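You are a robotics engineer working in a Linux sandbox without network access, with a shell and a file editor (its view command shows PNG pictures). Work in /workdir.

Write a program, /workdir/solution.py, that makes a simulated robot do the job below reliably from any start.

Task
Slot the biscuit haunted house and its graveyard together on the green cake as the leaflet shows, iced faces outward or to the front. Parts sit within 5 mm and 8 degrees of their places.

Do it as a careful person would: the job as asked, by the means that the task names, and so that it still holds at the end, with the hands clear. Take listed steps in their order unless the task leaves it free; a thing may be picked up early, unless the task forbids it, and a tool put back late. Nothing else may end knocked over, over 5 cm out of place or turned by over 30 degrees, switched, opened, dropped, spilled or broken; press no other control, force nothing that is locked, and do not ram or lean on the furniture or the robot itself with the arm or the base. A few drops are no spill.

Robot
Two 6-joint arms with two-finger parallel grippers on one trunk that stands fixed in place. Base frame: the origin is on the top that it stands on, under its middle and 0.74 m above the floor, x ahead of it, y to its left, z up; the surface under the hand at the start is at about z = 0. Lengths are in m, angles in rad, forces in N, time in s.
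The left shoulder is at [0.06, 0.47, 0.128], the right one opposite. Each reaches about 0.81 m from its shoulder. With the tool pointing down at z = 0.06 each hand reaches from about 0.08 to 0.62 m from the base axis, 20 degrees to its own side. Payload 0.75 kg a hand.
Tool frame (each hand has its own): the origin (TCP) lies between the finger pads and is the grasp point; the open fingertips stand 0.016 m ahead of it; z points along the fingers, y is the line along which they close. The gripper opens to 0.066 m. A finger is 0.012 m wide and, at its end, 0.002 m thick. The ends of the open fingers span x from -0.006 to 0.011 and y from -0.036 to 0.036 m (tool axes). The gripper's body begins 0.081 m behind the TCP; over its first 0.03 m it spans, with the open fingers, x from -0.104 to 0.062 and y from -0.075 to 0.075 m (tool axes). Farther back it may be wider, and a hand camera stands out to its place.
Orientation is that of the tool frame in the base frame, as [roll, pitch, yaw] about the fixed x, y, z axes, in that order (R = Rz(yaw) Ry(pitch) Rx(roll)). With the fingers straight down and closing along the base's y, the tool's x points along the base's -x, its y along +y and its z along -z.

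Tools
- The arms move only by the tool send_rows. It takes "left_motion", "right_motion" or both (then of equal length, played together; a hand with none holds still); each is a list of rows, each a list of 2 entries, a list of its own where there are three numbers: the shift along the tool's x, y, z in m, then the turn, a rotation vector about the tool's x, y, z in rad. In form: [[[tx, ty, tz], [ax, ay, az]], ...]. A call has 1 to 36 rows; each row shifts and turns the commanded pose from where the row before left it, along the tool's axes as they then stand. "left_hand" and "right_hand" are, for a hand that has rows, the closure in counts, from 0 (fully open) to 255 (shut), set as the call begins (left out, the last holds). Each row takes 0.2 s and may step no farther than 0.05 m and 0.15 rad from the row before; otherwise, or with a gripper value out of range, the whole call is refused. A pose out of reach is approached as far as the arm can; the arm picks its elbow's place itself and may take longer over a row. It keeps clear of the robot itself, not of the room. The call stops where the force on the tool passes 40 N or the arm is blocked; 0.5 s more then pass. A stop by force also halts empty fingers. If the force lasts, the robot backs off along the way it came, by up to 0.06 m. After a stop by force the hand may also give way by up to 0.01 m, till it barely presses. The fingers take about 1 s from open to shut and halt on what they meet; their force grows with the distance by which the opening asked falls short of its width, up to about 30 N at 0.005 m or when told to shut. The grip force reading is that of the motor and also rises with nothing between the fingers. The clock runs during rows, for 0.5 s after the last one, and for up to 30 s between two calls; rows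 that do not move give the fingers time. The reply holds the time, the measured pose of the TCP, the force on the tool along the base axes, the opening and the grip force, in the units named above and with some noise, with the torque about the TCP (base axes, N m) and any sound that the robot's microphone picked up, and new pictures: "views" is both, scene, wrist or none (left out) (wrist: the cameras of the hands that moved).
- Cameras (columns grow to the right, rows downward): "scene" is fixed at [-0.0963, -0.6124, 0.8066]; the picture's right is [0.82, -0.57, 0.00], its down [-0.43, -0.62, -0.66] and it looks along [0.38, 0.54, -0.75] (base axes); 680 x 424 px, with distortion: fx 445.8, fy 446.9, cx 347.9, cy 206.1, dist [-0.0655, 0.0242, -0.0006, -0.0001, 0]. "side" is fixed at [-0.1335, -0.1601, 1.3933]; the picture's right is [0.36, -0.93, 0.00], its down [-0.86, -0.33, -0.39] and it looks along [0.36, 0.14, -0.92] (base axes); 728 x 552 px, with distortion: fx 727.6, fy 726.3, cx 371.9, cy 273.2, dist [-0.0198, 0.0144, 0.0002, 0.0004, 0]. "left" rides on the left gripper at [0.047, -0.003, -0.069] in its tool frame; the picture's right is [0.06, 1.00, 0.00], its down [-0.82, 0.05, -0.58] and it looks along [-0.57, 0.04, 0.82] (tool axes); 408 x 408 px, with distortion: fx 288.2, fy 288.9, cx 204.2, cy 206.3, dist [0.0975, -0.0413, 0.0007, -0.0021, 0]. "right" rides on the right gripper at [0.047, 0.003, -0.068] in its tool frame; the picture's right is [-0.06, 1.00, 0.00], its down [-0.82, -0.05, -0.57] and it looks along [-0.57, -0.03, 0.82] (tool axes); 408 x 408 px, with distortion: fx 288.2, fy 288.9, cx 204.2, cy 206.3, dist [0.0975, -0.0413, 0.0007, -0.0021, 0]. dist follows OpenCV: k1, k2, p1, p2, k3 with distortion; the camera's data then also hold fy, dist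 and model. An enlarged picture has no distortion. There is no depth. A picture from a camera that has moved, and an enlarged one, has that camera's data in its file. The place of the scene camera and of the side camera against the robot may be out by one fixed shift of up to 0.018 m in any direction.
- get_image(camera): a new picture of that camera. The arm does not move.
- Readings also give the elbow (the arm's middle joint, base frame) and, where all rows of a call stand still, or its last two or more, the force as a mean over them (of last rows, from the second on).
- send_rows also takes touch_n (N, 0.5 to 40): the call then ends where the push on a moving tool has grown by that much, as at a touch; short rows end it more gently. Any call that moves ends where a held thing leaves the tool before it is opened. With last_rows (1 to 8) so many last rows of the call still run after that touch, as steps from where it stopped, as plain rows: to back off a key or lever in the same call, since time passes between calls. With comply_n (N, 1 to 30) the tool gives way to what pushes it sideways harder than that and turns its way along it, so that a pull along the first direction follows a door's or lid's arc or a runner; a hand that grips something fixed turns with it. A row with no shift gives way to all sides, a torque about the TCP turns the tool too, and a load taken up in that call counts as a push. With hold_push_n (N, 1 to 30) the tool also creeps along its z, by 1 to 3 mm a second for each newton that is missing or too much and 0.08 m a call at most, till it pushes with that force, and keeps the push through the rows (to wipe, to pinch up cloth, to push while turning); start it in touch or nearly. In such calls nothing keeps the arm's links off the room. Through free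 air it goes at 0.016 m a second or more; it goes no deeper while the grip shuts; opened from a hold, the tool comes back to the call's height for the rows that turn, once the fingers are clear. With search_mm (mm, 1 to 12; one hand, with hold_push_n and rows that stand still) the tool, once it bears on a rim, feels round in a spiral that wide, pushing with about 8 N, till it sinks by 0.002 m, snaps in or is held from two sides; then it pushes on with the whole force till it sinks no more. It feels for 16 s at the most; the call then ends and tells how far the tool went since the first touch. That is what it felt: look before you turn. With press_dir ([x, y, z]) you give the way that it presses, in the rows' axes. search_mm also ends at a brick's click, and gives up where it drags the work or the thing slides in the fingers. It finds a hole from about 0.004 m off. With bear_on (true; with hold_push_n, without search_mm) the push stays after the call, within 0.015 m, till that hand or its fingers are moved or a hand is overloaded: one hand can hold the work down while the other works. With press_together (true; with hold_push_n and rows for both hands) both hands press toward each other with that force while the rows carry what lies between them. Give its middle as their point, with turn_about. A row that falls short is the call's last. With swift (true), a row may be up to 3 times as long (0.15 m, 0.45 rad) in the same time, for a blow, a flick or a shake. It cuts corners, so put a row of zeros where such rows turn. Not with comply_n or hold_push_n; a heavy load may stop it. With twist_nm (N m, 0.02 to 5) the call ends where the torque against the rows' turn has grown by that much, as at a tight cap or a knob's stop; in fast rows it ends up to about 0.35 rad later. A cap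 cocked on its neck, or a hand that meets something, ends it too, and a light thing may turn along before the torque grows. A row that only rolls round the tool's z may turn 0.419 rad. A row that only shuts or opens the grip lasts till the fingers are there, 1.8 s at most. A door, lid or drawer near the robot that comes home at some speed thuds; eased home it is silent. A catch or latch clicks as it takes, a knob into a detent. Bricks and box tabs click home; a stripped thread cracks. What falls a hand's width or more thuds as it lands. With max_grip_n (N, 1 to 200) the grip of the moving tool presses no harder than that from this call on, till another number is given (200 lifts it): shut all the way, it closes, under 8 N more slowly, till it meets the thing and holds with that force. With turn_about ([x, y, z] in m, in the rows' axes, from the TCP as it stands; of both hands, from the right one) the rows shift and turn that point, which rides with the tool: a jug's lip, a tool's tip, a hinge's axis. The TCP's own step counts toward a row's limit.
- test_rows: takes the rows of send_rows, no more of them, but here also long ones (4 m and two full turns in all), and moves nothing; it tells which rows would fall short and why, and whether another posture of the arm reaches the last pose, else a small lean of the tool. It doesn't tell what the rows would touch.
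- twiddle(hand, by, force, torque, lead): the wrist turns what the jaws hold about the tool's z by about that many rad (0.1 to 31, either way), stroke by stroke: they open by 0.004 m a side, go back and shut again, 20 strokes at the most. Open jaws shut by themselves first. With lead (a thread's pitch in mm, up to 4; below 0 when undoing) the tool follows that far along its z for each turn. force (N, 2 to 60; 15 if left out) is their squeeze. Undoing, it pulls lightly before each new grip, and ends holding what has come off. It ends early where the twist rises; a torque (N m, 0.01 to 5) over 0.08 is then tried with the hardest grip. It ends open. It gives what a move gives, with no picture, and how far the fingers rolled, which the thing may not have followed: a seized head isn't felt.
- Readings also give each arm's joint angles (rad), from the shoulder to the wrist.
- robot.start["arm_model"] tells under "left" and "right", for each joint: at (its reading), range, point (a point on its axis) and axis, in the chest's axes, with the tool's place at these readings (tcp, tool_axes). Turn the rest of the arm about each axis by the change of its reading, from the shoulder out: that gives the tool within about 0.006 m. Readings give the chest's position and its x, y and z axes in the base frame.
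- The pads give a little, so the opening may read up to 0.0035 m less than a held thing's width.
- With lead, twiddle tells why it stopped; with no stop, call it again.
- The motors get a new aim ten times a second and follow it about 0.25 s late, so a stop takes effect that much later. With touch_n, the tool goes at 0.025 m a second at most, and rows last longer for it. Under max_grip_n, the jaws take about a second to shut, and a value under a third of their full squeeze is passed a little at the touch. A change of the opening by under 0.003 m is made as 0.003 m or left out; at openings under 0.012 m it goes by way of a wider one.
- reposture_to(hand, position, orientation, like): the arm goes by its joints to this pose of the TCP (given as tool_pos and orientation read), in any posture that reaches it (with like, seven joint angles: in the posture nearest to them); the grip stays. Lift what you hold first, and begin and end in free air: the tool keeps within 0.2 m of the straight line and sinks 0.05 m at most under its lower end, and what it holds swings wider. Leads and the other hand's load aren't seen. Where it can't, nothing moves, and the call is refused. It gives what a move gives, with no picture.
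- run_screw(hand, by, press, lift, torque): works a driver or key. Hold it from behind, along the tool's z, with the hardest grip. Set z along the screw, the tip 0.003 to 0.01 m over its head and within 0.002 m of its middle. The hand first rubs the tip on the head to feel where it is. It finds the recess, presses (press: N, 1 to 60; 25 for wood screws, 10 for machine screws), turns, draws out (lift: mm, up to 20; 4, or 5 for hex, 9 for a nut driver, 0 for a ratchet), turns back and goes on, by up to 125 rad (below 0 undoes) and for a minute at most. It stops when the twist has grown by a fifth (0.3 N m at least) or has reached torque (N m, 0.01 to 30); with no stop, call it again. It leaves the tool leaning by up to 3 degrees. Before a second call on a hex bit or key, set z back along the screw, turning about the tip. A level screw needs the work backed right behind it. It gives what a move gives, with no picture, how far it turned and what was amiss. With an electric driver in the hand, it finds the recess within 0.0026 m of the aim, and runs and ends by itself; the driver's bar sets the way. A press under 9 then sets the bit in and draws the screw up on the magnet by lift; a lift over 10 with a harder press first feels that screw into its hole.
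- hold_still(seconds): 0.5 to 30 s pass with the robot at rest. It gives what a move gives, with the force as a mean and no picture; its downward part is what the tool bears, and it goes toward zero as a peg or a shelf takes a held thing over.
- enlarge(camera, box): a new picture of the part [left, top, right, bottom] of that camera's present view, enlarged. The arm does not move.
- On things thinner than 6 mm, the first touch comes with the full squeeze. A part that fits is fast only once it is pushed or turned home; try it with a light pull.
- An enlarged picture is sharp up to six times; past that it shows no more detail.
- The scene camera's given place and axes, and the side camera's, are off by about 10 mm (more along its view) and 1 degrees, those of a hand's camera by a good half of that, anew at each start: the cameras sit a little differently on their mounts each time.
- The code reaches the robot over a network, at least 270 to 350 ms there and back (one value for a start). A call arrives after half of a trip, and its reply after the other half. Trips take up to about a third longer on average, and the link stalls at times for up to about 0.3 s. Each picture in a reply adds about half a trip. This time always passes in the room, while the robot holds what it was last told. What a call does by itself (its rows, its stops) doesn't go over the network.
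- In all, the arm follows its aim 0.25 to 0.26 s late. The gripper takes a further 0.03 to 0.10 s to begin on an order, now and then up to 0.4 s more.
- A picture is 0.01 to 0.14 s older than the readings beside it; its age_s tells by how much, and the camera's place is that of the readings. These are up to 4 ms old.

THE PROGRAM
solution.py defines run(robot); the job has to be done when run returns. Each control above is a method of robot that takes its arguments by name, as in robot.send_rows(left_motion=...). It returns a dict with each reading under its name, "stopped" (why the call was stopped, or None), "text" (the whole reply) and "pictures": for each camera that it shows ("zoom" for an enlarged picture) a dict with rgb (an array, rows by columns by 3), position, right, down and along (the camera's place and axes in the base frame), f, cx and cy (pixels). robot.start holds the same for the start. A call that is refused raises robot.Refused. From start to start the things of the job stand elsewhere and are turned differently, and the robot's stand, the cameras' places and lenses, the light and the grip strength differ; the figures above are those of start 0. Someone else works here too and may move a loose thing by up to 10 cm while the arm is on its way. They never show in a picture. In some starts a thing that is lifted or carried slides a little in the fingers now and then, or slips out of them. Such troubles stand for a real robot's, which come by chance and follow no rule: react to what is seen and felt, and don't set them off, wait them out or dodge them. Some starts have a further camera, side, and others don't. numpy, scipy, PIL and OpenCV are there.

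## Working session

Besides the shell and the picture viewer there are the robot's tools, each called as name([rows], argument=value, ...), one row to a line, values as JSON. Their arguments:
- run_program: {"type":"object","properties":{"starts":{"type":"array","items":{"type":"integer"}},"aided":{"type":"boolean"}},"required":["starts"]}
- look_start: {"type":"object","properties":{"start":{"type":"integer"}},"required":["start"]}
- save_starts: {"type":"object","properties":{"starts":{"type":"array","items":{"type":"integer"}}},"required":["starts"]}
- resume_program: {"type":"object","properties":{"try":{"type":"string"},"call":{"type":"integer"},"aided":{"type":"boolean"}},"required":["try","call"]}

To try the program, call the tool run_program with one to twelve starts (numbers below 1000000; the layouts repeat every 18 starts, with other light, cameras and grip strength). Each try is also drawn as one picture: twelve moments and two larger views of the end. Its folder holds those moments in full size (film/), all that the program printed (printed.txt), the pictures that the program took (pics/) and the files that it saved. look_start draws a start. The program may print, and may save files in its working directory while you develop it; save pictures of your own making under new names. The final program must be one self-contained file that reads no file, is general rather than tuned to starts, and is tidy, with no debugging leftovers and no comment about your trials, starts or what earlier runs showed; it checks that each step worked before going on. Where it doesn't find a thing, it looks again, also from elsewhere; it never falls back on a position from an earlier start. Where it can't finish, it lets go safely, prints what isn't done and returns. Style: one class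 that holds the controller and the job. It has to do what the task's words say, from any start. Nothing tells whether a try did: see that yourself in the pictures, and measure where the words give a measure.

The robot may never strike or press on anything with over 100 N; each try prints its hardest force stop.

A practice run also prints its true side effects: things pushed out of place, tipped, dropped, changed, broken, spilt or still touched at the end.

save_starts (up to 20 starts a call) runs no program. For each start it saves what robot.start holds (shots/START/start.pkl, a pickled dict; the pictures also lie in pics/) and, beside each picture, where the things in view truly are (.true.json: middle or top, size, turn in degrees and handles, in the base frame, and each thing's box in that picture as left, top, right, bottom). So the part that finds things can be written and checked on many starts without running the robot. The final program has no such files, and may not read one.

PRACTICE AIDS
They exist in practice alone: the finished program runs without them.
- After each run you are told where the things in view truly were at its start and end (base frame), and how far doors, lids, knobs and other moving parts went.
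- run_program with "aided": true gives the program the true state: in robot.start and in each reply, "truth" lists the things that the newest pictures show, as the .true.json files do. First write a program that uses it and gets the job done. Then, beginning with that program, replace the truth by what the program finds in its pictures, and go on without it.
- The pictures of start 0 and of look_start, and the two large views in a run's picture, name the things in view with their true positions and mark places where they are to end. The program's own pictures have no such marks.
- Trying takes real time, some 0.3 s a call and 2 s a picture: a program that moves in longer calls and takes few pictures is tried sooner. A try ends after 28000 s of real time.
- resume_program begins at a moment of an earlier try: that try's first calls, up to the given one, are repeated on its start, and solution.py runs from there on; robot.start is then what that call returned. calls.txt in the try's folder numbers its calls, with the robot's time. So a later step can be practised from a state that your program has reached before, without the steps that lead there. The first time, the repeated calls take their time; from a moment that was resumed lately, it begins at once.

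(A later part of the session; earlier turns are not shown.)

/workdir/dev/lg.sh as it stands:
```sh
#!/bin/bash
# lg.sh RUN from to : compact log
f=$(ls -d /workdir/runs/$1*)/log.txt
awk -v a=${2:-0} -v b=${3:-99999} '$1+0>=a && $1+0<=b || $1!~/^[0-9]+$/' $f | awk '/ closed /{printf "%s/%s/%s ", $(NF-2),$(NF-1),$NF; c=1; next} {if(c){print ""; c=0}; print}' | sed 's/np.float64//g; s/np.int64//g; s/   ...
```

run_program(starts=[135,136,137,138,139,140,141,142,143,144,145,148])

```text
start 135: the program ran to its end; ended at 3352 s after 1565 calls; force stops 0; side effects: none; picture: runs/061_start135/film.png
truly, at the start (base frame, m): gingerbread house front middle [0.449, 0.362, 0.078], turned -92.0 degrees; gingerbread side wall middle [0.301, 0.428, 0.047], turned -92.0 degrees; gingerbread side wall middle [0.297, 0.304, 0.047], turned -92.0 degrees; split tree biscuit middle [0.376, 0.424, 0.057], turned -92.0 degrees; pointed tree biscuit middle [0.372, 0.304, 0.055], turned -92.0 degrees; ghost biscuit middle [0.226, 0.276, 0.041], turned -92.0 degrees; gravestone biscuit middle [0.232, 0.464, 0.035], turned -92.0 degrees; gravestone biscuit middle [0.23, 0.402, 0.035], turned -92.0 degrees; gravestone biscuit middle [0.228, 0.34, 0.035], turned -92.0 degrees; plain gingerbread gable middle [0.401, -0.391, 0.078], turned -112.0 degrees; bat biscuit middle [0.249, -0.328, 0.041], turned -112.0 degrees; roof biscuit middle [0.3, -0.349, 0.053], turned -112.0 degrees; roof biscuit middle [0.351, -0.37, 0.053], turned -112.0 degrees; sugar pumpkin middle [0.164, -0.022, 0.023], turned -71.0 degrees; fence biscuit middle [0.23, -0.229, 0.032], turned -112.0 degrees; fence biscuit middle [0.195, -0.315, 0.032], turned -112.0 degrees
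truly, at the end (base frame, m): gingerbread house front middle [0.33, 0.045, 0.078], turned -90.0 degrees; gingerbread side wall middle [0.38, -0.003, 0.047], turned 0.0 degrees; gingerbread side wall middle [0.38, 0.093, 0.047], turned 180.0 degrees; split tree biscuit middle [0.392, -0.1, 0.057], turned -90.0 degrees; pointed tree biscuit middle [0.392, -0.1, 0.071], turned -179.0 degrees; ghost biscuit middle [0.288, 0.1, 0.041], turned -90.0 degrees; gravestone biscuit middle [0.31, -0.122, 0.035], turned -90.0 degrees; gravestone biscuit middle [0.258, -0.095, 0.035], turned -90.0 degrees; gravestone biscuit middle [0.31, -0.062, 0.035], turned -90.0 degrees; plain gingerbread gable middle [0.43, 0.045, 0.078], turned -90.0 degrees; bat biscuit middle [0.38, 0.045, 0.161], turned 0.0 degrees; roof biscuit middle [0.38, 0.005, 0.116], turned 0.0 degrees; roof biscuit middle [0.38, 0.084, 0.116], turned 180.0 degrees; sugar pumpkin middle [0.286, -0.005, 0.029], turned 51.0 degrees; fence biscuit middle [0.246, 0.108, 0.032], turned -90.0 degrees; fence biscuit middle [0.246, -0.018, 0.032], turned -90.0 degrees
fence: it does not go in
The house and its graveyard are built.
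calls 1565 pics 208 robot s 2731 all s 2859 cpu 119

start 136: the program ran to its end; ended at 2748 s after 1350 calls; force stops 0; side effects: none; picture: runs/061_start136/film.png
truly, at the start (base frame, m): gingerbread house front middle [0.43, 0.385, 0.078], turned -81.0 degrees; gingerbread side wall middle [0.272, 0.422, 0.047], turned -81.0 degrees; gingerbread side wall middle [0.291, 0.3, 0.047], turned -81.0 degrees; split tree biscuit middle [0.346, 0.432, 0.057], turned -81.0 degrees; pointed tree biscuit middle [0.365, 0.314, 0.055], turned -81.0 degrees; ghost biscuit middle [0.227, 0.259, 0.041], turned -81.0 degrees; gravestone biscuit middle [0.197, 0.445, 0.035], turned -81.0 degrees; gravestone biscuit middle [0.207, 0.384, 0.035], turned -81.0 degrees; gravestone biscuit middle [0.217, 0.322, 0.035], turned -81.0 degrees; plain gingerbread gable middle [0.474, -0.35, 0.078], turned -87.0 degrees; bat biscuit middle [0.309, -0.359, 0.041], turned -87.0 degrees; roof biscuit middle [0.364, -0.356, 0.053], turned -87.0 degrees; roof biscuit middle [0.419, -0.353, 0.053], turned -87.0 degrees; sugar pumpkin middle [0.097, -0.108, 0.023], turned -31.0 degrees; fence biscuit middle [0.249, -0.277, 0.032], turned -87.0 degrees; fence biscuit middle [0.255, -0.37, 0.032], turned -87.0 degrees
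truly, at the end (base frame, m): gingerbread house front middle [0.28, 0.045, 0.078], turned -90.0 degrees; gingerbread side wall middle [0.33, -0.003, 0.047], turned 0.0 degrees; gingerbread side wall middle [0.33, 0.093, 0.047], turned 180.0 degrees; split tree biscuit middle [0.342, -0.1, 0.057], turned -90.0 degrees; pointed tree biscuit middle [0.342, -0.099, 0.071], turned -180.0 degrees; ghost biscuit middle [0.238, 0.1, 0.041], turned -90.0 degrees; gravestone biscuit middle [0.26, -0.062, 0.035], turned -90.0 degrees; gravestone biscuit middle [0.26, -0.122, 0.035], turned -90.0 degrees; gravestone biscuit middle [0.208, -0.095, 0.035], turned -89.0 degrees; plain gingerbread gable middle [0.38, 0.045, 0.078], turned -90.0 degrees; bat biscuit middle [0.33, 0.045, 0.161], turned 0.0 degrees; roof biscuit middle [0.329, 0.005, 0.116], turned 0.0 degrees; roof biscuit middle [0.329, 0.084, 0.116], turned -180.0 degrees; sugar pumpkin middle [0.236, -0.005, 0.029], turned -52.0 degrees; fence biscuit middle [0.196, -0.018, 0.032], turned -90.0 degrees; fence biscuit middle [0.196, 0.108, 0.032], turned -90.0 degrees
side wall: it does not go in
roof: the left arm has no free way
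gravestone: it does not go in
The house and its graveyard are built.
calls 1350 pics 186 robot s 2231 all s 2346 cpu 105

start 137: the program ran to its end; ended at 2898 s after 1325 calls; force stops 0; side effects: none; picture: runs/061_start137/film.png
truly, at the start (base frame, m): gingerbread house front middle [0.441, 0.385, 0.078], turned -88.0 degrees; gingerbread side wall middle [0.288, 0.441, 0.047], turned -88.0 degrees; gingerbread side wall middle [0.293, 0.317, 0.047], turned -88.0 degrees; split tree biscuit middle [0.363, 0.442, 0.057], turned -88.0 degrees; pointed tree biscuit middle [0.368, 0.322, 0.055], turned -88.0 degrees; ghost biscuit middle [0.224, 0.284, 0.041], turned -88.0 degrees; gravestone biscuit middle [0.217, 0.472, 0.035], turned -88.0 degrees; gravestone biscuit middle [0.219, 0.41, 0.035], turned -88.0 degrees; gravestone biscuit middle [0.222, 0.348, 0.035], turned -88.0 degrees; plain gingerbread gable middle [0.442, -0.262, 0.078], turned -93.0 degrees; bat biscuit middle [0.278, -0.254, 0.041], turned -93.0 degrees; roof biscuit middle [0.333, -0.257, 0.053], turned -93.0 degrees; roof biscuit middle [0.388, -0.259, 0.053], turned -93.0 degrees; sugar pumpkin middle [0.081, -0.192, 0.023], turned -122.0 degrees; fence biscuit middle [0.227, -0.167, 0.032], turned -93.0 degrees; fence biscuit middle [0.222, -0.26, 0.032], turned -93.0 degrees
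truly, at the end (base frame, m): gingerbread house front middle [0.33, 0.095, 0.078], turned -90.0 degrees; gingerbread side wall middle [0.38, 0.143, 0.047], turned 180.0 degrees; gingerbread side wall middle [0.38, 0.047, 0.047], turned 1.0 degrees; split tree biscuit middle [0.392, -0.05, 0.057], turned -90.0 degrees; pointed tree biscuit middle [0.392, -0.05, 0.071], turned 0.0 degrees; ghost biscuit middle [0.288, 0.15, 0.041], turned -89.0 degrees; gravestone biscuit middle [0.31, -0.012, 0.035], turned -90.0 degrees; gravestone biscuit middle [0.31, -0.072, 0.035], turned -89.0 degrees; gravestone biscuit middle [0.258, -0.045, 0.035], turned -89.0 degrees; plain gingerbread gable middle [0.43, 0.095, 0.078], turned -90.0 degrees; bat biscuit middle [0.38, 0.095, 0.161], turned 0.0 degrees; roof biscuit middle [0.38, 0.056, 0.116], turned 0.0 degrees; roof biscuit middle [0.379, 0.134, 0.116], turned -180.0 degrees; sugar pumpkin middle [0.285, 0.045, 0.029], turned 80.0 degrees; fence biscuit middle [0.246, 0.158, 0.032], turned -90.0 degrees; fence biscuit middle [0.246, 0.032, 0.032], turned -90.0 degrees
pointed tree: it does not go in
gravestone: it does not go in
fence: it does not go in
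The house and its graveyard are built.
calls 1325 pics 186 robot s 2310 all s 2417 cpu 98

start 138: the program ran to its end; ended at 2569 s after 1238 calls; force stops 0; side effects: none; picture: runs/061_start138/film.png
truly, at the start (base frame, m): gingerbread house front middle [0.411, 0.385, 0.078], turned -96.0 degrees; gingerbread side wall middle [0.269, 0.463, 0.047], turned -96.0 degrees; gingerbread side wall middle [0.255, 0.34, 0.047], turned -96.0 degrees; split tree biscuit middle [0.344, 0.453, 0.057], turned -96.0 degrees; pointed tree biscuit middle [0.33, 0.334, 0.055], turned -96.0 degrees; ghost biscuit middle [0.182, 0.318, 0.041], turned -96.0 degrees; gravestone biscuit middle [0.204, 0.505, 0.035], turned -96.0 degrees; gravestone biscuit middle [0.197, 0.444, 0.035], turned -96.0 degrees; gravestone biscuit middle [0.19, 0.382, 0.035], turned -96.0 degrees; plain gingerbread gable middle [0.431, -0.3, 0.078], turned -82.0 degrees; bat biscuit middle [0.268, -0.324, 0.041], turned -82.0 degrees; roof biscuit middle [0.322, -0.316, 0.053], turned -82.0 degrees; roof biscuit middle [0.376, -0.308, 0.053], turned -82.0 degrees; sugar pumpkin middle [0.05, -0.143, 0.023], turned 106.0 degrees; fence biscuit middle [0.201, -0.248, 0.032], turned -82.0 degrees; fence biscuit middle [0.214, -0.34, 0.032], turned -82.0 degrees
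truly, at the end (base frame, m): gingerbread house front middle [0.329, 0.095, 0.078], turned -90.0 degrees; gingerbread side wall middle [0.38, 0.143, 0.047], turned -180.0 degrees; gingerbread side wall middle [0.38, 0.047, 0.047], turned 0.0 degrees; split tree biscuit middle [0.392, -0.05, 0.057], turned -90.0 degrees; pointed tree biscuit middle [0.392, -0.05, 0.071], turned 180.0 degrees; ghost biscuit middle [0.288, 0.15, 0.041], turned -90.0 degrees; gravestone biscuit middle [0.31, -0.012, 0.035], turned -91.0 degrees; gravestone biscuit middle [0.258, -0.045, 0.035], turned -91.0 degrees; gravestone biscuit middle [0.31, -0.072, 0.035], turned -90.0 degrees; plain gingerbread gable middle [0.43, 0.095, 0.078], turned -90.0 degrees; bat biscuit middle [0.379, 0.095, 0.161], turned 0.0 degrees; roof biscuit middle [0.379, 0.056, 0.116], turned 0.0 degrees; roof biscuit middle [0.379, 0.135, 0.116], turned 180.0 degrees; sugar pumpkin middle [0.287, 0.045, 0.029], turned 89.0 degrees; fence biscuit middle [0.246, 0.158, 0.032], turned -90.0 degrees; fence biscuit middle [0.246, 0.032, 0.032], turned -90.0 degrees
pointed tree: it does not go in
pumpkin: the left camera cannot get a view
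fence: it does not go in
The house and its graveyard are built.
calls 1238 pics 178 robot s 2071 all s 2181 cpu 102

start 139: the program ran to its end; ended at 2874 s after 1358 calls; force stops 0; side effects: none; picture: runs/061_start139/film.png
truly, at the start (base frame, m): gingerbread house front middle [0.435, 0.523, 0.078], turned -83.0 degrees; gingerbread side wall middle [0.278, 0.566, 0.047], turned -83.0 degrees; gingerbread side wall middle [0.294, 0.443, 0.047], turned -83.0 degrees; split tree biscuit middle [0.353, 0.573, 0.057], turned -83.0 degrees; pointed tree biscuit middle [0.368, 0.454, 0.055], turned -83.0 degrees; ghost biscuit middle [0.228, 0.405, 0.041], turned -83.0 degrees; gravestone biscuit middle [0.205, 0.591, 0.035], turned -83.0 degrees; gravestone biscuit middle [0.212, 0.53, 0.035], turned -83.0 degrees; gravestone biscuit middle [0.22, 0.468, 0.035], turned -83.0 degrees; plain gingerbread gable middle [0.45, -0.17, 0.078], turned -90.0 degrees; bat biscuit middle [0.285, -0.17, 0.041], turned -90.0 degrees; roof biscuit middle [0.34, -0.17, 0.053], turned -90.0 degrees; roof biscuit middle [0.395, -0.17, 0.053], turned -90.0 degrees; sugar pumpkin middle [0.332, -0.349, 0.023], turned -36.0 degrees; fence biscuit middle [0.23, -0.085, 0.032], turned -90.0 degrees; fence biscuit middle [0.23, -0.178, 0.032], turned -90.0 degrees
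truly, at the end (base frame, m): gingerbread house front middle [0.33, 0.195, 0.078], turned -90.0 degrees; gingerbread side wall middle [0.38, 0.147, 0.047], turned 0.0 degrees; gingerbread side wall middle [0.38, 0.243, 0.047], turned 180.0 degrees; split tree biscuit middle [0.392, 0.05, 0.057], turned -90.0 degrees; pointed tree biscuit middle [0.392, 0.05, 0.071], turned 0.0 degrees; ghost biscuit middle [0.288, 0.25, 0.041], turned -90.0 degrees; gravestone biscuit middle [0.258, 0.055, 0.035], turned -90.0 degrees; gravestone biscuit middle [0.31, 0.088, 0.035], turned -90.0 degrees; gravestone biscuit middle [0.31, 0.028, 0.035], turned -90.0 degrees; plain gingerbread gable middle [0.43, 0.195, 0.078], turned -90.0 degrees; bat biscuit middle [0.38, 0.194, 0.161], turned 0.0 degrees; roof biscuit middle [0.379, 0.155, 0.116], turned 0.0 degrees; roof biscuit middle [0.38, 0.234, 0.116], turned 180.0 degrees; sugar pumpkin middle [0.286, 0.146, 0.029], turned 84.0 degrees; fence biscuit middle [0.246, 0.258, 0.032], turned -90.0 degrees; fence biscuit middle [0.246, 0.132, 0.032], turned -90.0 degrees
side wall: it does not go in
fence: it does not go in
fence: it has shifted in the fingers
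The house and its graveyard are built.
calls 1358 pics 195 robot s 2419 all s 2537 cpu 106

start 140: the program ran to its end; ended at 2475 s after 1107 calls; force stops 0; side effects: none; picture: runs/061_start140/film.png
truly, at the start (base frame, m): gingerbread house front middle [0.424, 0.461, 0.078], turned -89.0 degrees; gingerbread side wall middle [0.273, 0.521, 0.047], turned -89.0 degrees; gingerbread side wall middle [0.275, 0.397, 0.047], turned -89.0 degrees; split tree biscuit middle [0.348, 0.52, 0.057], turned -89.0 degrees; pointed tree biscuit middle [0.35, 0.4, 0.055], turned -89.0 degrees; ghost biscuit middle [0.205, 0.366, 0.041], turned -89.0 degrees; gravestone biscuit middle [0.203, 0.554, 0.035], turned -89.0 degrees; gravestone biscuit middle [0.203, 0.492, 0.035], turned -89.0 degrees; gravestone biscuit middle [0.204, 0.43, 0.035], turned -89.0 degrees; plain gingerbread gable middle [0.388, -0.229, 0.078], turned -91.0 degrees; bat biscuit middle [0.223, -0.226, 0.041], turned -91.0 degrees; roof biscuit middle [0.278, -0.227, 0.053], turned -91.0 degrees; roof biscuit middle [0.333, -0.228, 0.053], turned -91.0 degrees; sugar pumpkin middle [0.553, -0.242, 0.023], turned -162.0 degrees; fence biscuit middle [0.17, -0.139, 0.032], turned -91.0 degrees; fence biscuit middle [0.168, -0.232, 0.032], turned -91.0 degrees
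truly, at the end (base frame, m): gingerbread house front middle [0.28, 0.145, 0.078], turned -90.0 degrees; gingerbread side wall middle [0.33, 0.097, 0.047], turned 1.0 degrees; gingerbread side wall middle [0.33, 0.193, 0.047], turned -180.0 degrees; split tree biscuit middle [0.342, 0.0, 0.057], turned -90.0 degrees; pointed tree biscuit middle [0.342, 0.0, 0.071], turned 180.0 degrees; ghost biscuit middle [0.238, 0.2, 0.041], turned -88.0 degrees; gravestone biscuit middle [0.26, -0.022, 0.035], turned -91.0 degrees; gravestone biscuit middle [0.208, 0.005, 0.035], turned -91.0 degrees; gravestone biscuit middle [0.26, 0.038, 0.035], turned -90.0 degrees; plain gingerbread gable middle [0.38, 0.145, 0.078], turned -90.0 degrees; bat biscuit middle [0.33, 0.144, 0.161], turned 0.0 degrees; roof biscuit middle [0.33, 0.106, 0.116], turned 0.0 degrees; roof biscuit middle [0.33, 0.184, 0.116], turned 180.0 degrees; sugar pumpkin middle [0.236, 0.095, 0.029], turned 158.0 degrees; fence biscuit middle [0.196, 0.208, 0.032], turned -90.0 degrees; fence biscuit middle [0.196, 0.082, 0.032], turned -90.0 degrees
side wall: it does not go in
The house and its graveyard are built.
calls 1107 pics 169 robot s 1921 all s 2051 cpu 117

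start 141: the program ran to its end; ended at 3197 s after 1576 calls; force stops 0; side effects: none; picture: runs/061_start141/film.png
truly, at the start (base frame, m): gingerbread house front middle [0.407, 0.485, 0.078], turned -87.0 degrees; gingerbread side wall middle [0.254, 0.54, 0.047], turned -87.0 degrees; gingerbread side wall middle [0.26, 0.416, 0.047], turned -87.0 degrees; split tree biscuit middle [0.329, 0.541, 0.057], turned -87.0 degrees; pointed tree biscuit middle [0.335, 0.422, 0.055], turned -87.0 degrees; ghost biscuit middle [0.192, 0.382, 0.041], turned -87.0 degrees; gravestone biscuit middle [0.182, 0.57, 0.035], turned -87.0 degrees; gravestone biscuit middle [0.185, 0.508, 0.035], turned -87.0 degrees; gravestone biscuit middle [0.189, 0.446, 0.035], turned -87.0 degrees; plain gingerbread gable middle [0.462, -0.208, 0.078], turned -92.0 degrees; bat biscuit middle [0.298, -0.201, 0.041], turned -92.0 degrees; roof biscuit middle [0.353, -0.204, 0.053], turned -92.0 degrees; roof biscuit middle [0.408, -0.206, 0.053], turned -92.0 degrees; sugar pumpkin middle [0.069, -0.161, 0.023], turned 105.0 degrees; fence biscuit middle [0.246, -0.114, 0.032], turned -92.0 degrees; fence biscuit middle [0.242, -0.207, 0.032], turned -92.0 degrees
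truly, at the end (base frame, m): gingerbread house front middle [0.33, 0.195, 0.078], turned -90.0 degrees; gingerbread side wall middle [0.38, 0.243, 0.047], turned 180.0 degrees; gingerbread side wall middle [0.38, 0.147, 0.047], turned 0.0 degrees; split tree biscuit middle [0.392, 0.05, 0.057], turned -90.0 degrees; pointed tree biscuit middle [0.392, 0.051, 0.071], turned 0.0 degrees; ghost biscuit middle [0.288, 0.25, 0.041], turned -89.0 degrees; gravestone biscuit middle [0.31, 0.028, 0.035], turned -90.0 degrees; gravestone biscuit middle [0.258, 0.055, 0.035], turned -90.0 degrees; gravestone biscuit middle [0.31, 0.088, 0.035], turned -91.0 degrees; plain gingerbread gable middle [0.43, 0.195, 0.078], turned -90.0 degrees; bat biscuit middle [0.38, 0.195, 0.161], turned 0.0 degrees; roof biscuit middle [0.38, 0.156, 0.116], turned 0.0 degrees; roof biscuit middle [0.379, 0.235, 0.116], turned 180.0 degrees; sugar pumpkin middle [0.287, 0.145, 0.029], turned -155.0 degrees; fence biscuit middle [0.246, 0.258, 0.032], turned -90.0 degrees; fence biscuit middle [0.246, 0.132, 0.032], turned -90.0 degrees
fence: it does not go in
The house and its graveyard are built.
calls 1576 pics 178 robot s 2424 all s 2568 cpu 135

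start 142: the program ran to its end; ended at 2222 s after 1021 calls; force stops 0; side effects: none; picture: runs/061_start142/film.png
truly, at the start (base frame, m): gingerbread house front middle [0.433, 0.496, 0.078], turned -92.0 degrees; gingerbread side wall middle [0.286, 0.565, 0.047], turned -92.0 degrees; gingerbread side wall middle [0.281, 0.441, 0.047], turned -92.0 degrees; split tree biscuit middle [0.361, 0.56, 0.057], turned -92.0 degrees; pointed tree biscuit middle [0.356, 0.44, 0.055], turned -92.0 degrees; ghost biscuit middle [0.209, 0.414, 0.041], turned -92.0 degrees; gravestone biscuit middle [0.218, 0.602, 0.035], turned -92.0 degrees; gravestone biscuit middle [0.215, 0.54, 0.035], turned -92.0 degrees; gravestone biscuit middle [0.212, 0.478, 0.035], turned -92.0 degrees; plain gingerbread gable middle [0.431, -0.166, 0.078], turned -93.0 degrees; bat biscuit middle [0.266, -0.159, 0.041], turned -93.0 degrees; roof biscuit middle [0.321, -0.161, 0.053], turned -93.0 degrees; roof biscuit middle [0.376, -0.164, 0.053], turned -93.0 degrees; sugar pumpkin middle [0.319, -0.308, 0.012], turned 38.0 degrees; fence biscuit middle [0.215, -0.071, 0.032], turned -93.0 degrees; fence biscuit middle [0.211, -0.164, 0.032], turned -93.0 degrees
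truly, at the end (base frame, m): gingerbread house front middle [0.33, 0.195, 0.078], turned -90.0 degrees; gingerbread side wall middle [0.38, 0.147, 0.047], turned 0.0 degrees; gingerbread side wall middle [0.38, 0.243, 0.047], turned -180.0 degrees; split tree biscuit middle [0.392, 0.05, 0.057], turned -90.0 degrees; pointed tree biscuit middle [0.392, 0.049, 0.071], turned 0.0 degrees; ghost biscuit middle [0.288, 0.25, 0.041], turned -89.0 degrees; gravestone biscuit middle [0.31, 0.028, 0.035], turned -91.0 degrees; gravestone biscuit middle [0.258, 0.055, 0.035], turned -90.0 degrees; gravestone biscuit middle [0.31, 0.088, 0.035], turned -90.0 degrees; plain gingerbread gable middle [0.43, 0.195, 0.078], turned -90.0 degrees; bat biscuit middle [0.38, 0.195, 0.161], turned 0.0 degrees; roof biscuit middle [0.38, 0.156, 0.116], turned 0.0 degrees; roof biscuit middle [0.379, 0.234, 0.116], turned 180.0 degrees; sugar pumpkin middle [0.285, 0.145, 0.029], turned 178.0 degrees; fence biscuit middle [0.246, 0.258, 0.032], turned -90.0 degrees; fence biscuit middle [0.246, 0.132, 0.032], turned -91.0 degrees
The house and its graveyard are built.
calls 1021 pics 169 robot s 1794 all s 1900 cpu 97

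start 143: the program ran to its end; ended at 4851 s after 2260 calls; force stops 0; side effects: hh ground broken; hh front broken; hh bat broken; hh roof0 broken; picture: runs/061_start143/film.png
truly, at the start (base frame, m): gingerbread house front middle [0.47, 0.365, 0.078], turned -87.0 degrees; gingerbread side wall middle [0.317, 0.42, 0.047], turned -87.0 degrees; gingerbread side wall middle [0.323, 0.296, 0.047], turned -87.0 degrees; split tree biscuit middle [0.392, 0.421, 0.057], turned -87.0 degrees; pointed tree biscuit middle [0.398, 0.302, 0.055], turned -87.0 degrees; ghost biscuit middle [0.255, 0.263, 0.041], turned -87.0 degrees; gravestone biscuit middle [0.245, 0.45, 0.035], turned -87.0 degrees; gravestone biscuit middle [0.248, 0.388, 0.035], turned -87.0 degrees; gravestone biscuit middle [0.251, 0.326, 0.035], turned -87.0 degrees; plain gingerbread gable middle [0.437, -0.376, 0.078], turned -95.0 degrees; bat biscuit middle [0.272, -0.361, 0.041], turned -95.0 degrees; roof biscuit middle [0.327, -0.366, 0.053], turned -95.0 degrees; roof biscuit middle [0.382, -0.371, 0.053], turned -95.0 degrees; sugar pumpkin middle [0.133, -0.326, 0.023], turned 157.0 degrees; fence biscuit middle [0.225, -0.271, 0.032], turned -95.0 degrees; fence biscuit middle [0.217, -0.364, 0.032], turned -95.0 degrees
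truly, at the end (base frame, m): gingerbread house front middle [0.224, 0.153, 0.018], turned 159.0 degrees; gingerbread side wall middle [0.33, 0.092, 0.045], turned -180.0 degrees; gingerbread side wall middle [0.33, -0.001, 0.046], turned 0.0 degrees; split tree biscuit middle [0.341, -0.101, 0.055], turned -90.0 degrees; pointed tree biscuit middle [0.341, -0.101, 0.069], turned 0.0 degrees; ghost biscuit middle [0.116, 0.351, 0.004], turned 109.0 degrees; gravestone biscuit middle [0.257, -0.065, 0.034], turned -90.0 degrees; gravestone biscuit middle [0.207, -0.095, 0.033], turned -90.0 degrees; gravestone biscuit middle [0.259, -0.123, 0.033], turned -90.0 degrees; plain gingerbread gable middle [0.385, 0.044, 0.077], turned -90.0 degrees; bat biscuit middle [0.231, 0.213, 0.024], turned -138.0 degrees; roof biscuit middle [0.304, 0.158, 0.022], turned -144.0 degrees; roof biscuit middle [0.317, -0.023, 0.076], turned 33.0 degrees; sugar pumpkin middle [0.235, -0.006, 0.027], turned -57.0 degrees; fence biscuit middle [0.195, -0.019, 0.03], turned -90.0 degrees; fence biscuit middle [0.159, 0.097, 0.019], turned -91.0 degrees
bat: it has slipped out of the fingers
roof: it has shifted in the fingers
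roof: it has slipped out of the fingers
ghost: it does not go in
ghost: it has shifted in the fingers
ghost: it is not to be seen in the fingers
ghost: it does not sit right
fence: it has shifted in the fingers
fence: it does not go in
fence: it does not sit right
fence: it is not where it was
fence: the cake is not where it was
Not in place: ghost, roof, bat, fence
calls 2260 pics 277 robot s 4174 all s 4432 cpu 246

start 144: the program ran to its end; ended at 2430 s after 1133 calls; force stops 0; side effects: none; picture: runs/061_start144/film.png
truly, at the start (base frame, m): gingerbread house front middle [0.432, 0.345, 0.078], turned -91.0 degrees; gingerbread side wall middle [0.283, 0.41, 0.047], turned -91.0 degrees; gingerbread side wall middle [0.281, 0.286, 0.047], turned -91.0 degrees; split tree biscuit middle [0.358, 0.406, 0.057], turned -91.0 degrees; pointed tree biscuit middle [0.356, 0.286, 0.055], turned -91.0 degrees; ghost biscuit middle [0.211, 0.257, 0.041], turned -91.0 degrees; gravestone biscuit middle [0.214, 0.445, 0.035], turned -91.0 degrees; gravestone biscuit middle [0.213, 0.383, 0.035], turned -91.0 degrees; gravestone biscuit middle [0.212, 0.321, 0.035], turned -91.0 degrees; plain gingerbread gable middle [0.45, -0.32, 0.078], turned -90.0 degrees; bat biscuit middle [0.285, -0.32, 0.041], turned -90.0 degrees; roof biscuit middle [0.34, -0.32, 0.053], turned -90.0 degrees; roof biscuit middle [0.395, -0.32, 0.053], turned -90.0 degrees; sugar pumpkin middle [0.304, -0.503, 0.023], turned -19.0 degrees; fence biscuit middle [0.23, -0.235, 0.032], turned -90.0 degrees; fence biscuit middle [0.23, -0.328, 0.032], turned -90.0 degrees
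truly, at the end (base frame, m): gingerbread house front middle [0.33, 0.045, 0.078], turned -90.0 degrees; gingerbread side wall middle [0.38, -0.003, 0.047], turned 0.0 degrees; gingerbread side wall middle [0.38, 0.093, 0.047], turned 180.0 degrees; split tree biscuit middle [0.392, -0.1, 0.057], turned -90.0 degrees; pointed tree biscuit middle [0.392, -0.099, 0.071], turned -179.0 degrees; ghost biscuit middle [0.288, 0.1, 0.041], turned -89.0 degrees; gravestone biscuit middle [0.258, -0.095, 0.035], turned -90.0 degrees; gravestone biscuit middle [0.31, -0.122, 0.035], turned -91.0 degrees; gravestone biscuit middle [0.31, -0.062, 0.035], turned -91.0 degrees; plain gingerbread gable middle [0.43, 0.045, 0.078], turned -90.0 degrees; bat biscuit middle [0.38, 0.045, 0.161], turned -180.0 degrees; roof biscuit middle [0.379, 0.084, 0.116], turned -180.0 degrees; roof biscuit middle [0.379, 0.005, 0.116], turned 0.0 degrees; sugar pumpkin middle [0.286, -0.005, 0.029], turned 44.0 degrees; fence biscuit middle [0.246, 0.108, 0.032], turned -90.0 degrees; fence biscuit middle [0.246, -0.018, 0.032], turned -91.0 degrees
roof: it does not go in
roof: the left arm has no free way
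gravestone: it does not go in
The house and its graveyard are built.
calls 1133 pics 178 robot s 1946 all s 2051 cpu 95

start 145: the program ran to its end; ended at 2508 s after 1249 calls; force stops 0; side effects: none; picture: runs/061_start145/film.png
truly, at the start (base frame, m): gingerbread house front middle [0.426, 0.37, 0.078], turned -98.0 degrees; gingerbread side wall middle [0.287, 0.453, 0.047], turned -98.0 degrees; gingerbread side wall middle [0.269, 0.331, 0.047], turned -98.0 degrees; split tree biscuit middle [0.361, 0.44, 0.057], turned -98.0 degrees; pointed tree biscuit middle [0.344, 0.322, 0.055], turned -98.0 degrees; ghost biscuit middle [0.196, 0.311, 0.041], turned -98.0 degrees; gravestone biscuit middle [0.223, 0.497, 0.035], turned -98.0 degrees; gravestone biscuit middle [0.214, 0.436, 0.035], turned -98.0 degrees; gravestone biscuit middle [0.205, 0.374, 0.035], turned -98.0 degrees; plain gingerbread gable middle [0.515, -0.307, 0.078], turned -91.0 degrees; bat biscuit middle [0.35, -0.305, 0.041], turned -91.0 degrees; roof biscuit middle [0.405, -0.306, 0.053], turned -91.0 degrees; roof biscuit middle [0.46, -0.306, 0.053], turned -91.0 degrees; sugar pumpkin middle [0.179, -0.164, 0.023], turned -27.0 degrees; fence biscuit middle [0.295, -0.22, 0.032], turned -91.0 degrees; fence biscuit middle [0.295, -0.313, 0.032], turned -91.0 degrees
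truly, at the end (base frame, m): gingerbread house front middle [0.329, 0.095, 0.078], turned -90.0 degrees; gingerbread side wall middle [0.38, 0.047, 0.047], turned 0.0 degrees; gingerbread side wall middle [0.38, 0.143, 0.047], turned -180.0 degrees; split tree biscuit middle [0.392, -0.05, 0.057], turned -90.0 degrees; pointed tree biscuit middle [0.392, -0.049, 0.071], turned 0.0 degrees; ghost biscuit middle [0.288, 0.15, 0.041], turned -90.0 degrees; gravestone biscuit middle [0.31, -0.012, 0.035], turned -90.0 degrees; gravestone biscuit middle [0.31, -0.072, 0.035], turned -90.0 degrees; gravestone biscuit middle [0.258, -0.045, 0.035], turned -90.0 degrees; plain gingerbread gable middle [0.43, 0.095, 0.078], turned -90.0 degrees; bat biscuit middle [0.379, 0.094, 0.161], turned 0.0 degrees; roof biscuit middle [0.379, 0.055, 0.116], turned 0.0 degrees; roof biscuit middle [0.379, 0.134, 0.116], turned -180.0 degrees; sugar pumpkin middle [0.286, 0.046, 0.029], turned -47.0 degrees; fence biscuit middle [0.246, 0.158, 0.032], turned -90.0 degrees; fence biscuit middle [0.246, 0.032, 0.032], turned -90.0 degrees
gravestone: it does not go in
fence: it does not go in
The house and its graveyard are built.
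calls 1249 pics 184 robot s 2088 all s 2192 cpu 93

start 148: the program ran to its end; ended at 2721 s after 1356 calls; force stops 0; side effects: none; picture: runs/061_start148/film.png
truly, at the start (base frame, m): gingerbread house front middle [0.44, 0.359, 0.078], turned -90.0 degrees; gingerbread side wall middle [0.29, 0.421, 0.047], turned -90.0 degrees; gingerbread side wall middle [0.29, 0.297, 0.047], turned -90.0 degrees; split tree biscuit middle [0.365, 0.419, 0.057], turned -90.0 degrees; pointed tree biscuit middle [0.365, 0.299, 0.055], turned -90.0 degrees; ghost biscuit middle [0.22, 0.267, 0.041], turned -90.0 degrees; gravestone biscuit middle [0.22, 0.455, 0.035], turned -90.0 degrees; gravestone biscuit middle [0.22, 0.393, 0.035], turned -90.0 degrees; gravestone biscuit middle [0.22, 0.331, 0.035], turned -90.0 degrees; plain gingerbread gable middle [0.45, -0.27, 0.078], turned -90.0 degrees; bat biscuit middle [0.285, -0.27, 0.041], turned -90.0 degrees; roof biscuit middle [0.34, -0.27, 0.053], turned -90.0 degrees; roof biscuit middle [0.395, -0.27, 0.053], turned -90.0 degrees; sugar pumpkin middle [0.225, -0.46, 0.023], turned 39.0 degrees; fence biscuit middle [0.23, -0.185, 0.032], turned -90.0 degrees; fence biscuit middle [0.23, -0.278, 0.032], turned -90.0 degrees
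truly, at the end (base frame, m): gingerbread house front middle [0.33, 0.095, 0.078], turned -90.0 degrees; gingerbread side wall middle [0.38, 0.047, 0.047], turned 0.0 degrees; gingerbread side wall middle [0.38, 0.143, 0.047], turned -180.0 degrees; split tree biscuit middle [0.392, -0.05, 0.057], turned -90.0 degrees; pointed tree biscuit middle [0.392, -0.05, 0.071], turned 0.0 degrees; ghost biscuit middle [0.344, 0.36, 0.042], turned 0.0 degrees; gravestone biscuit middle [0.258, -0.045, 0.035], turned -90.0 degrees; gravestone biscuit middle [0.31, -0.012, 0.035], turned -90.0 degrees; gravestone biscuit middle [0.31, -0.072, 0.035], turned -90.0 degrees; plain gingerbread gable middle [0.43, 0.095, 0.078], turned -90.0 degrees; bat biscuit middle [0.38, 0.094, 0.161], turned 0.0 degrees; roof biscuit middle [0.38, 0.055, 0.116], turned 0.0 degrees; roof biscuit middle [0.381, 0.134, 0.116], turned 180.0 degrees; sugar pumpkin middle [0.286, 0.046, 0.029], turned 155.0 degrees; fence biscuit middle [0.246, 0.158, 0.032], turned -90.0 degrees; fence biscuit middle [0.246, 0.032, 0.032], turned -90.0 degrees
roof: it does not go in
ghost: it has slipped out of the fingers
Not in place: ghost
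calls 1356 pics 166 robot s 2141 all s 2239 cpu 88
```

```bash
cd /workdir/dev; grep -nE "TROUBLE|=====|TEXT| stop " ../runs/061_start143/log.txt | sed 's/np.float64//g' | cut -d: -f2- | cut -c1-150 | head -30; echo; grep -E "TROUBLE|===== gh|===== fe|TEXT| stop " ../runs/061_start148/log.txt | sed 's/np.float64//g' | cut -c1-170 | tail -8
```

```text
172 ===== plain gable
184 TEXT ['stopped in row 1 (right hand): the held thing left the tool; the commanded pose is now the measured one']
184 stop right stopped in row 1 (right hand): the held thing left the tool; [(65.9, 0.2), (6.1000000000000005, 2.0)]
215 ===== house front
226 TEXT ['stopped in row 1 (left hand): the held thing left the tool; the commanded pose is now the measured one']
226 stop left stopped in row 1 (left hand): the held thing left the tool;  [(6.1000000000000005, 2.5), (14.1, 0.1)]
265 ===== side wall
331 ===== side wall
407 ===== bat
486 TROUBLE bat it has slipped out of the fingers
493 ===== roof
512 TEXT ['stopped in row 1 (right hand): the held thing left the tool; the commanded pose is now the measured one']
512 stop right stopped in row 1 (right hand): the held thing left the tool; [(65.9, 0.1), (6.1000000000000005, 2.5)]
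529 TROUBLE roof it has shifted in the fingers
531 TEXT ['stopped in row 7 (right hand): the held thing left the tool; the commanded pose is now the measured one']
531 stop right stopped in row 7 (right hand): the held thing left the tool; [(65.9, 0.1), (5.1000000000000005, 0.1)]
531 TROUBLE roof it has slipped out of the fingers
536 ===== roof
585 TEXT ['stopped in row 1 (right hand): the held thing left the tool; the commanded pose is now the measured one']
585 stop right stopped in row 1 (right hand): the held thing left the tool; [(65.9, 0.1), (6.1000000000000005, 2.4)]
614 ===== split tree
693 ===== pointed tree
853 ===== gravestone
895 ===== gravestone
977 ===== gravestone
1034 ===== pumpkin
1077 ===== ghost
1090 TEXT ['stopped in row 1 (left hand): the held thing left the tool; the commanded pose is now the measured one']
1090 stop left stopped in row 1 (left hand): the held thing left the tool;  [(5.8, 3.1), (44.2, 0.1)]
1116 TROUBLE ghost it does not go in

608 TROUBLE roof it does not go in
1146 ===== ghost
1240 TROUBLE ghost it has slipped out of the fingers
1246 ===== fence
1247 TEXT ['heard: thud']
1310 ===== fence
```

View /workdir/runs/061_start143/film.png

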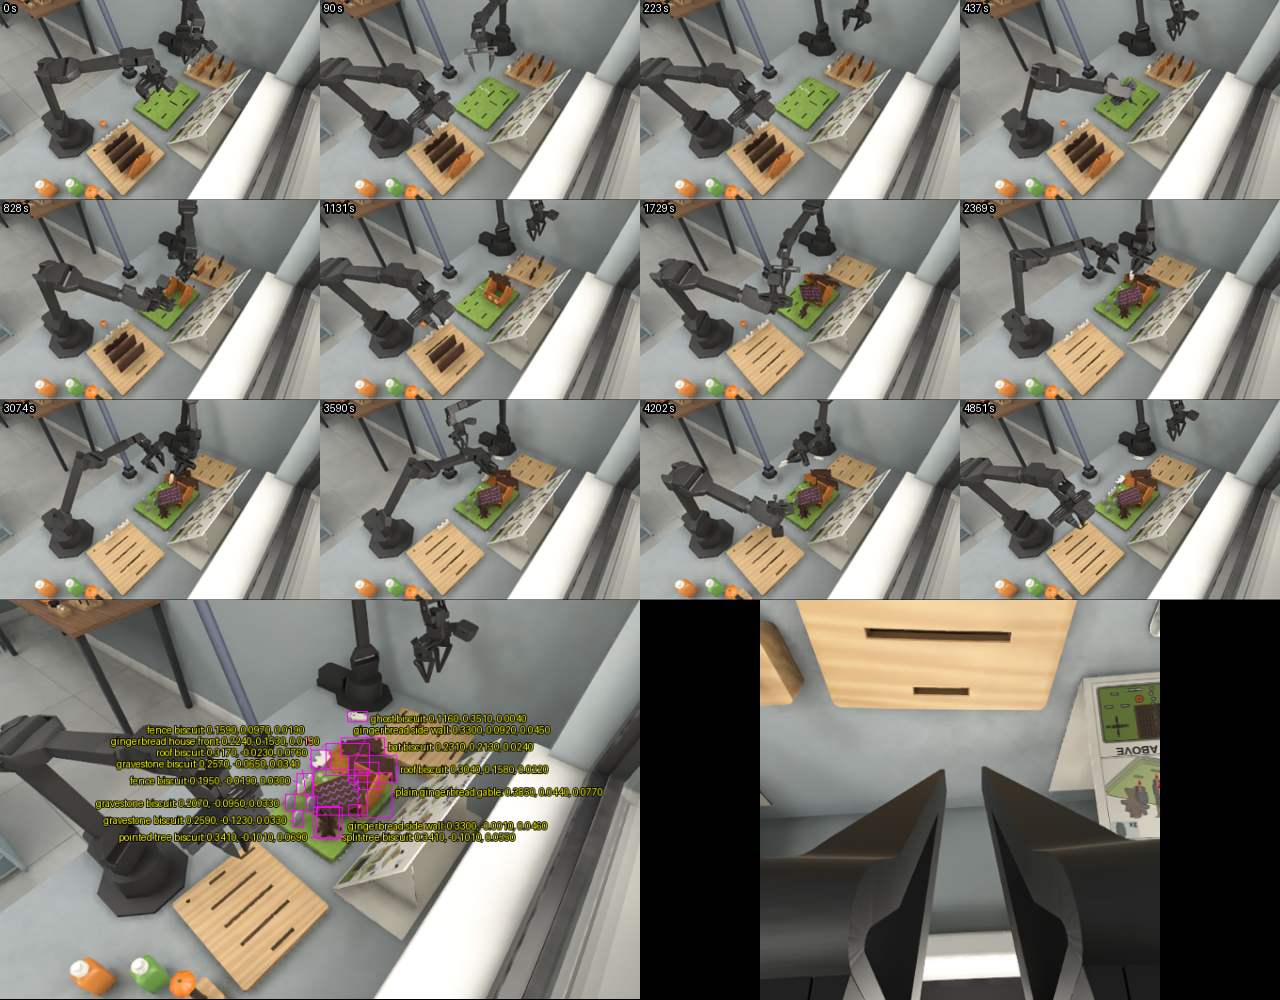

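```bash
cd /workdir/dev; ./lg.sh 061_start143 407 492 | grep -v -E "vantage|true up" | cut -c1-170; awk '$1>=478 && $1<=488' ../runs/061_start143/read.txt | cut -d' ' -f1-6; echo; ./lg.sh 061_start143 493 532 | grep -v -E "vantage|true up" | cut -c1-170; awk '$1>=508 && $1<=532' ../runs/061_start143/read.txt | cut -d' ' -f1-6 | tr '\n' ';'
```

```text
407 fit side wall [(0.94)] 140 [-0.12 -0.38 -0.52 -1.17 -0.04 -0.02]
407 PLACED side wall 0.936 [-0.12 -0.38 -0.52 -1.17 -0.04 -0.02]
407 ===== bat
407 plan bat 2.837 right [-1.75 50.08 0. ] [ 0.64 -0.77 0. ]
442 travel left [[375, 149, 231], [350, 360, 260]]
444 travel right [[225, -265, 113], [278, -321, 116]]
448 rack right 0.76 265 [-0.56 -0.04 0. 0. 0. 1.99]
448 fit bat [(0.77)] 84 [-0.06 0.05 0.14 -0.36 0.2 0.03]
448 settled right 0 [ 2.06 0.72 -0.68 -3.72 5.35 -7.72]
451 settled right 1 [-0.84 -0.06 0.57 4.33 -1.27 0.23]
10.2/5.8/3.6 
457 lifted 5.8 3.6
457 travel right [[261, -365, 112], [230, -181, 202], [326, 40, 244]]
461 travel left [[244, 110, 197], [259, 106, 233]]
465 travel left [[307, 173, 185], [262, 262, 135], [345, 161, 248]]
469 fit house front [(0.92)] 454 [ 0.41 0.13 0.23 0.35 0.2 -0.03]
469 fit plain gable [(0.93)] 364 [-0.4 0.11 0.05 0.43 -0.19 0.11]
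469 fit bat [(0.43), (0.59)] 383 [ 1.71 -0.51 -0.6 -0.04 3.07 -0.89]
469 grip 3.0 [-0.48 -0.06 -0.89]
470 settled right 0 [ 0.39 -1.91 0.66 -2.83 -0.76 -6.95]
473 fit bat [(0.82)] 198 [-0.72 -0.24 -0.69 0.84 -0.15 -0.27]
473 grip 3.5 [-0.74 0.78 -1.16]
475 fit bat [(0.84)] 198 [ 1.44 0.07 1.33 -0.07 0.04 0.17]
475 grip 3.8 [-0.63 0.71 -1. ]
477 fit bat [(0.83)] 199 [-0.31 -0.03 -0.15 0.1 -0. 0.07]
477 grip 4.2 [-0.67 0.81 -0.93]
481 settled right 4 [ 0.33 -1.23 0.06 6.34 3.85 1.95]
483 fit bat [(0.83)] 198 [-0.26 0. -0.1 -0.08 -0.15 0.04]
483 grip 3.3 [-0.67 0.74 -0.89]
483 found [ 0.07 17.68 -0.77 -18.53 -4.53 -2.86]
486 TROUBLE bat it has slipped out of the fingers
489 travel left [[350, 360, 260]]
491 travel right [[350, -360, 260]]
478 r 4 - 65.9/0.0 5.8/3.9
479 r 4 - 65.9/0.1 5.8/3.5
480 r 4 - 65.9/0.1 5.8/4.0
481 r 4 - 65.9/0.0 5.8/3.5
482 r 7 - 65.9/0.1 5.8/3.3
485 r 10 - 65.9/0.1 5.8/3.4
486 r 4 - 65.9/0.0 6.7/0.0
487 r 1 170 65.9/0.1 21.8/0.0

493 ===== roof
493 choose [[8.7, 1.9], [0.5, 0.5]]
493 plan roof 2.068 right [ 0.39 77.81 0. ] [-0.71 -0.71 0. ]
503 phase 2 10.338
503 travel right [[324, -424, 143]]
507 rack right 0.9 428 [ 0.52 0.33 0. 0. 0. -4.07]
507 fit roof [(0.94)] 124 [ 0.04 0.03 -0.06 0.02 0.01 -0.06]
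508 settled right 1 [ 0.29 -1. 0.73 1.74 6.33 -1.17]
510 settled right 0 [ 0.49 -0.06 -0.27 -1.4 3.04 2.16]
512 TEXT ['stopped in row 1 (right hand): the held thing left the tool; the commanded pose is now the measured one']
512 stop right stopped in row 1 (right hand): the held thing left the tool; [(65.9, 0.1), (6.1000000000000005, 2.5)]
10.2/6.1/2.8 
517 lifted 6.1 3.2
517 travel right [[338, -334, 181], [386, -286, 233], [337, 65, 266], [327, 90, 210]]
520 travel left [[382, 146, 275], [323, 165, 271]]
524 travel left [[354, 264, 198], [332, 230, 163]]
529 fit house front [(0.4), (0.4)] 317 [ 0.06 -0.21 -0.17 -0.14 0.04 -0.1 ]
529 fit plain gable [(0.72), (0.72)] 352 [ 0.06 -0.12 0.12 0.06 0.2 -0.22]
529 fit roof [(0.33), (0.42)] 338 [ 2.59 0.07 1.14 -7.01 26.39 -0.31]
529 grip 8.8 [-0.12 -6.83 1.29]
529 TROUBLE roof it has shifted in the fingers
529 plan roof 13.732 right handover [ 0.11 80.78 0.13] [-0.94 -0.31 -0.12]
529 travel right [[351, 68, 338], [241, 31, 368], [262, -9, 181]]
531 TEXT ['stopped in row 7 (right hand): the held thing left the tool; the commanded pose is now the measured one']
531 stop right stopped in row 7 (right hand): the held thing left the tool; [(65.9, 0.1), (5.1000000000000005, 0.1)]
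531 TROUBLE roof it has slipped out of the fingers
531 travel left [[334, 313, 252], [350, 360, 260]]
508 r 4 - 65.9/0.2 21.4/0.0;510 r 11 - 65.9/0.2 21.4/0.2;511 r 1 214 65.9/0.1 10.2/0.0;512 r 1 232 65.9/0.1 6.1/2.5;513 r 2 - 65.9/0.1 6.1/2.9;514 r 2 - 65.9/0.0 6.1/2.8;516 r 10 - 65.9/0.1 6.1/2.8;517 r 7 - 65.9/0.0 6.1/3.2;519 r 36 - 65.9/0.0 6.1/3.1;520 r 28 - 65.9/0.0 9.6/14.3;522 l 36 - 65.9/0.0 8.6/12.2;523 l 13 - 65.9/0.1 8.3/12.3;526 l 36 - 65.9/0.0 8.3/11.6;527 l 36 - 65.9/0.1 8.0/11.2;528 l 14 - 65.9/0.1 8.0/8.8;531 r 36 - 65.9/0.1 5.1/0.1;
```

```bash
cd /workdir/dev; ./lg.sh 061_start148 1146 1247 | grep -v -E "vantage|true up" | cut -c1-170; awk '$1>=1225 && $1<=1247' ../runs/061_start148/read.txt | cut -d' ' -f1-6 | tr '\n' ';'
```

```text
 [ 235.76 -467.5 25. ]]
1146 fit pumpkin [(0.67), (0.67)] 66 [ 0.63 -0.01 -0.24 -1.64 0.01 0.32]
1146 PLACED pumpkin 0.669 [ 0.63 -0.01 -0.24 -1.64 0.01 0.32]
1146 ===== ghost
1146 plan ghost 3.947 left [-8.98 52.95 0. ] [ 0.93 -0.37 0. ]
1179 travel left [[200, 133, 111], [308, 400, 84], [221, 354, 113], [228, 318, 80]]
1183 rack left 0.85 67 [ 0.14 -0.21 0. 0. 0. -3.31]
1183 fit ghost [(0.71), (0.71)] 49 [-0.16 0.03 0.47 -1.09 0.1 0.06]
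1183 settled left 0 [ 2.28 1.13 0.09 4.55 11.53 -15.51]
1187 settled left 3 [ 0.9 -0.69 0.14 5.91 5.24 -1.4 ]
11.2/6.8/1.3 11.2/6.8/1.9 
1235 lifted 6.5 0.9
1235 travel left [[295, 170, 125]]
1238 travel right [[265, 45, 142], [247, 115, 161]]
1240 TROUBLE ghost it has slipped out of the fingers
1240 travel left [[350, 360, 260]]
1243 travel right [[298, 60, 247], [350, -360, 260]]
1246 ===== fence
1246 choose [[2.6, 10.5], [1.7, 1.6]]
1246 plan fence 2.731 left [-2.14 31.59 0. ] [ 0.64 -0.77 0. ]
1247 TEXT ['heard: thud']
1225 l 1 199 13.9/0.1 44.0/0.0;1226 l 1 221 10.2/0.0 44.0/0.1;1227 l 1 199 13.9/0.2 44.0/0.0;1228 l 1 221 10.2/0.2 44.0/0.0;1229 l 1 172 21.1/0.1 44.0/0.0;1230 l 1 214 11.2/0.1 44.0/0.1;1231 l 1 228 6.8/1.2 44.0/0.1;1232 l 2 - 6.8/1.9 44.0/0.1;1234 l 10 - 6.5/1.1 44.0/0.1;1235 l 7 - 6.5/0.9 44.0/0.0;1237 l 16 - 6.5/1.3 44.0/0.1;1238 r 1 0 6.5/0.9 66.0/0.0;1240 r 36 - 6.5/0.2 66.0/0.1;1242 l 36 - 6.5/1.2 66.0/0.0;1243 l 5 - 6.5/1.0 66.0/0.0;1245 r 36 - 6.5/0.9 66.0/0.1;1246 r 5 - 6.5/1.7 66.0/0.1;1247 l 1 199 14.6/0.1 66.0/0.0;
```

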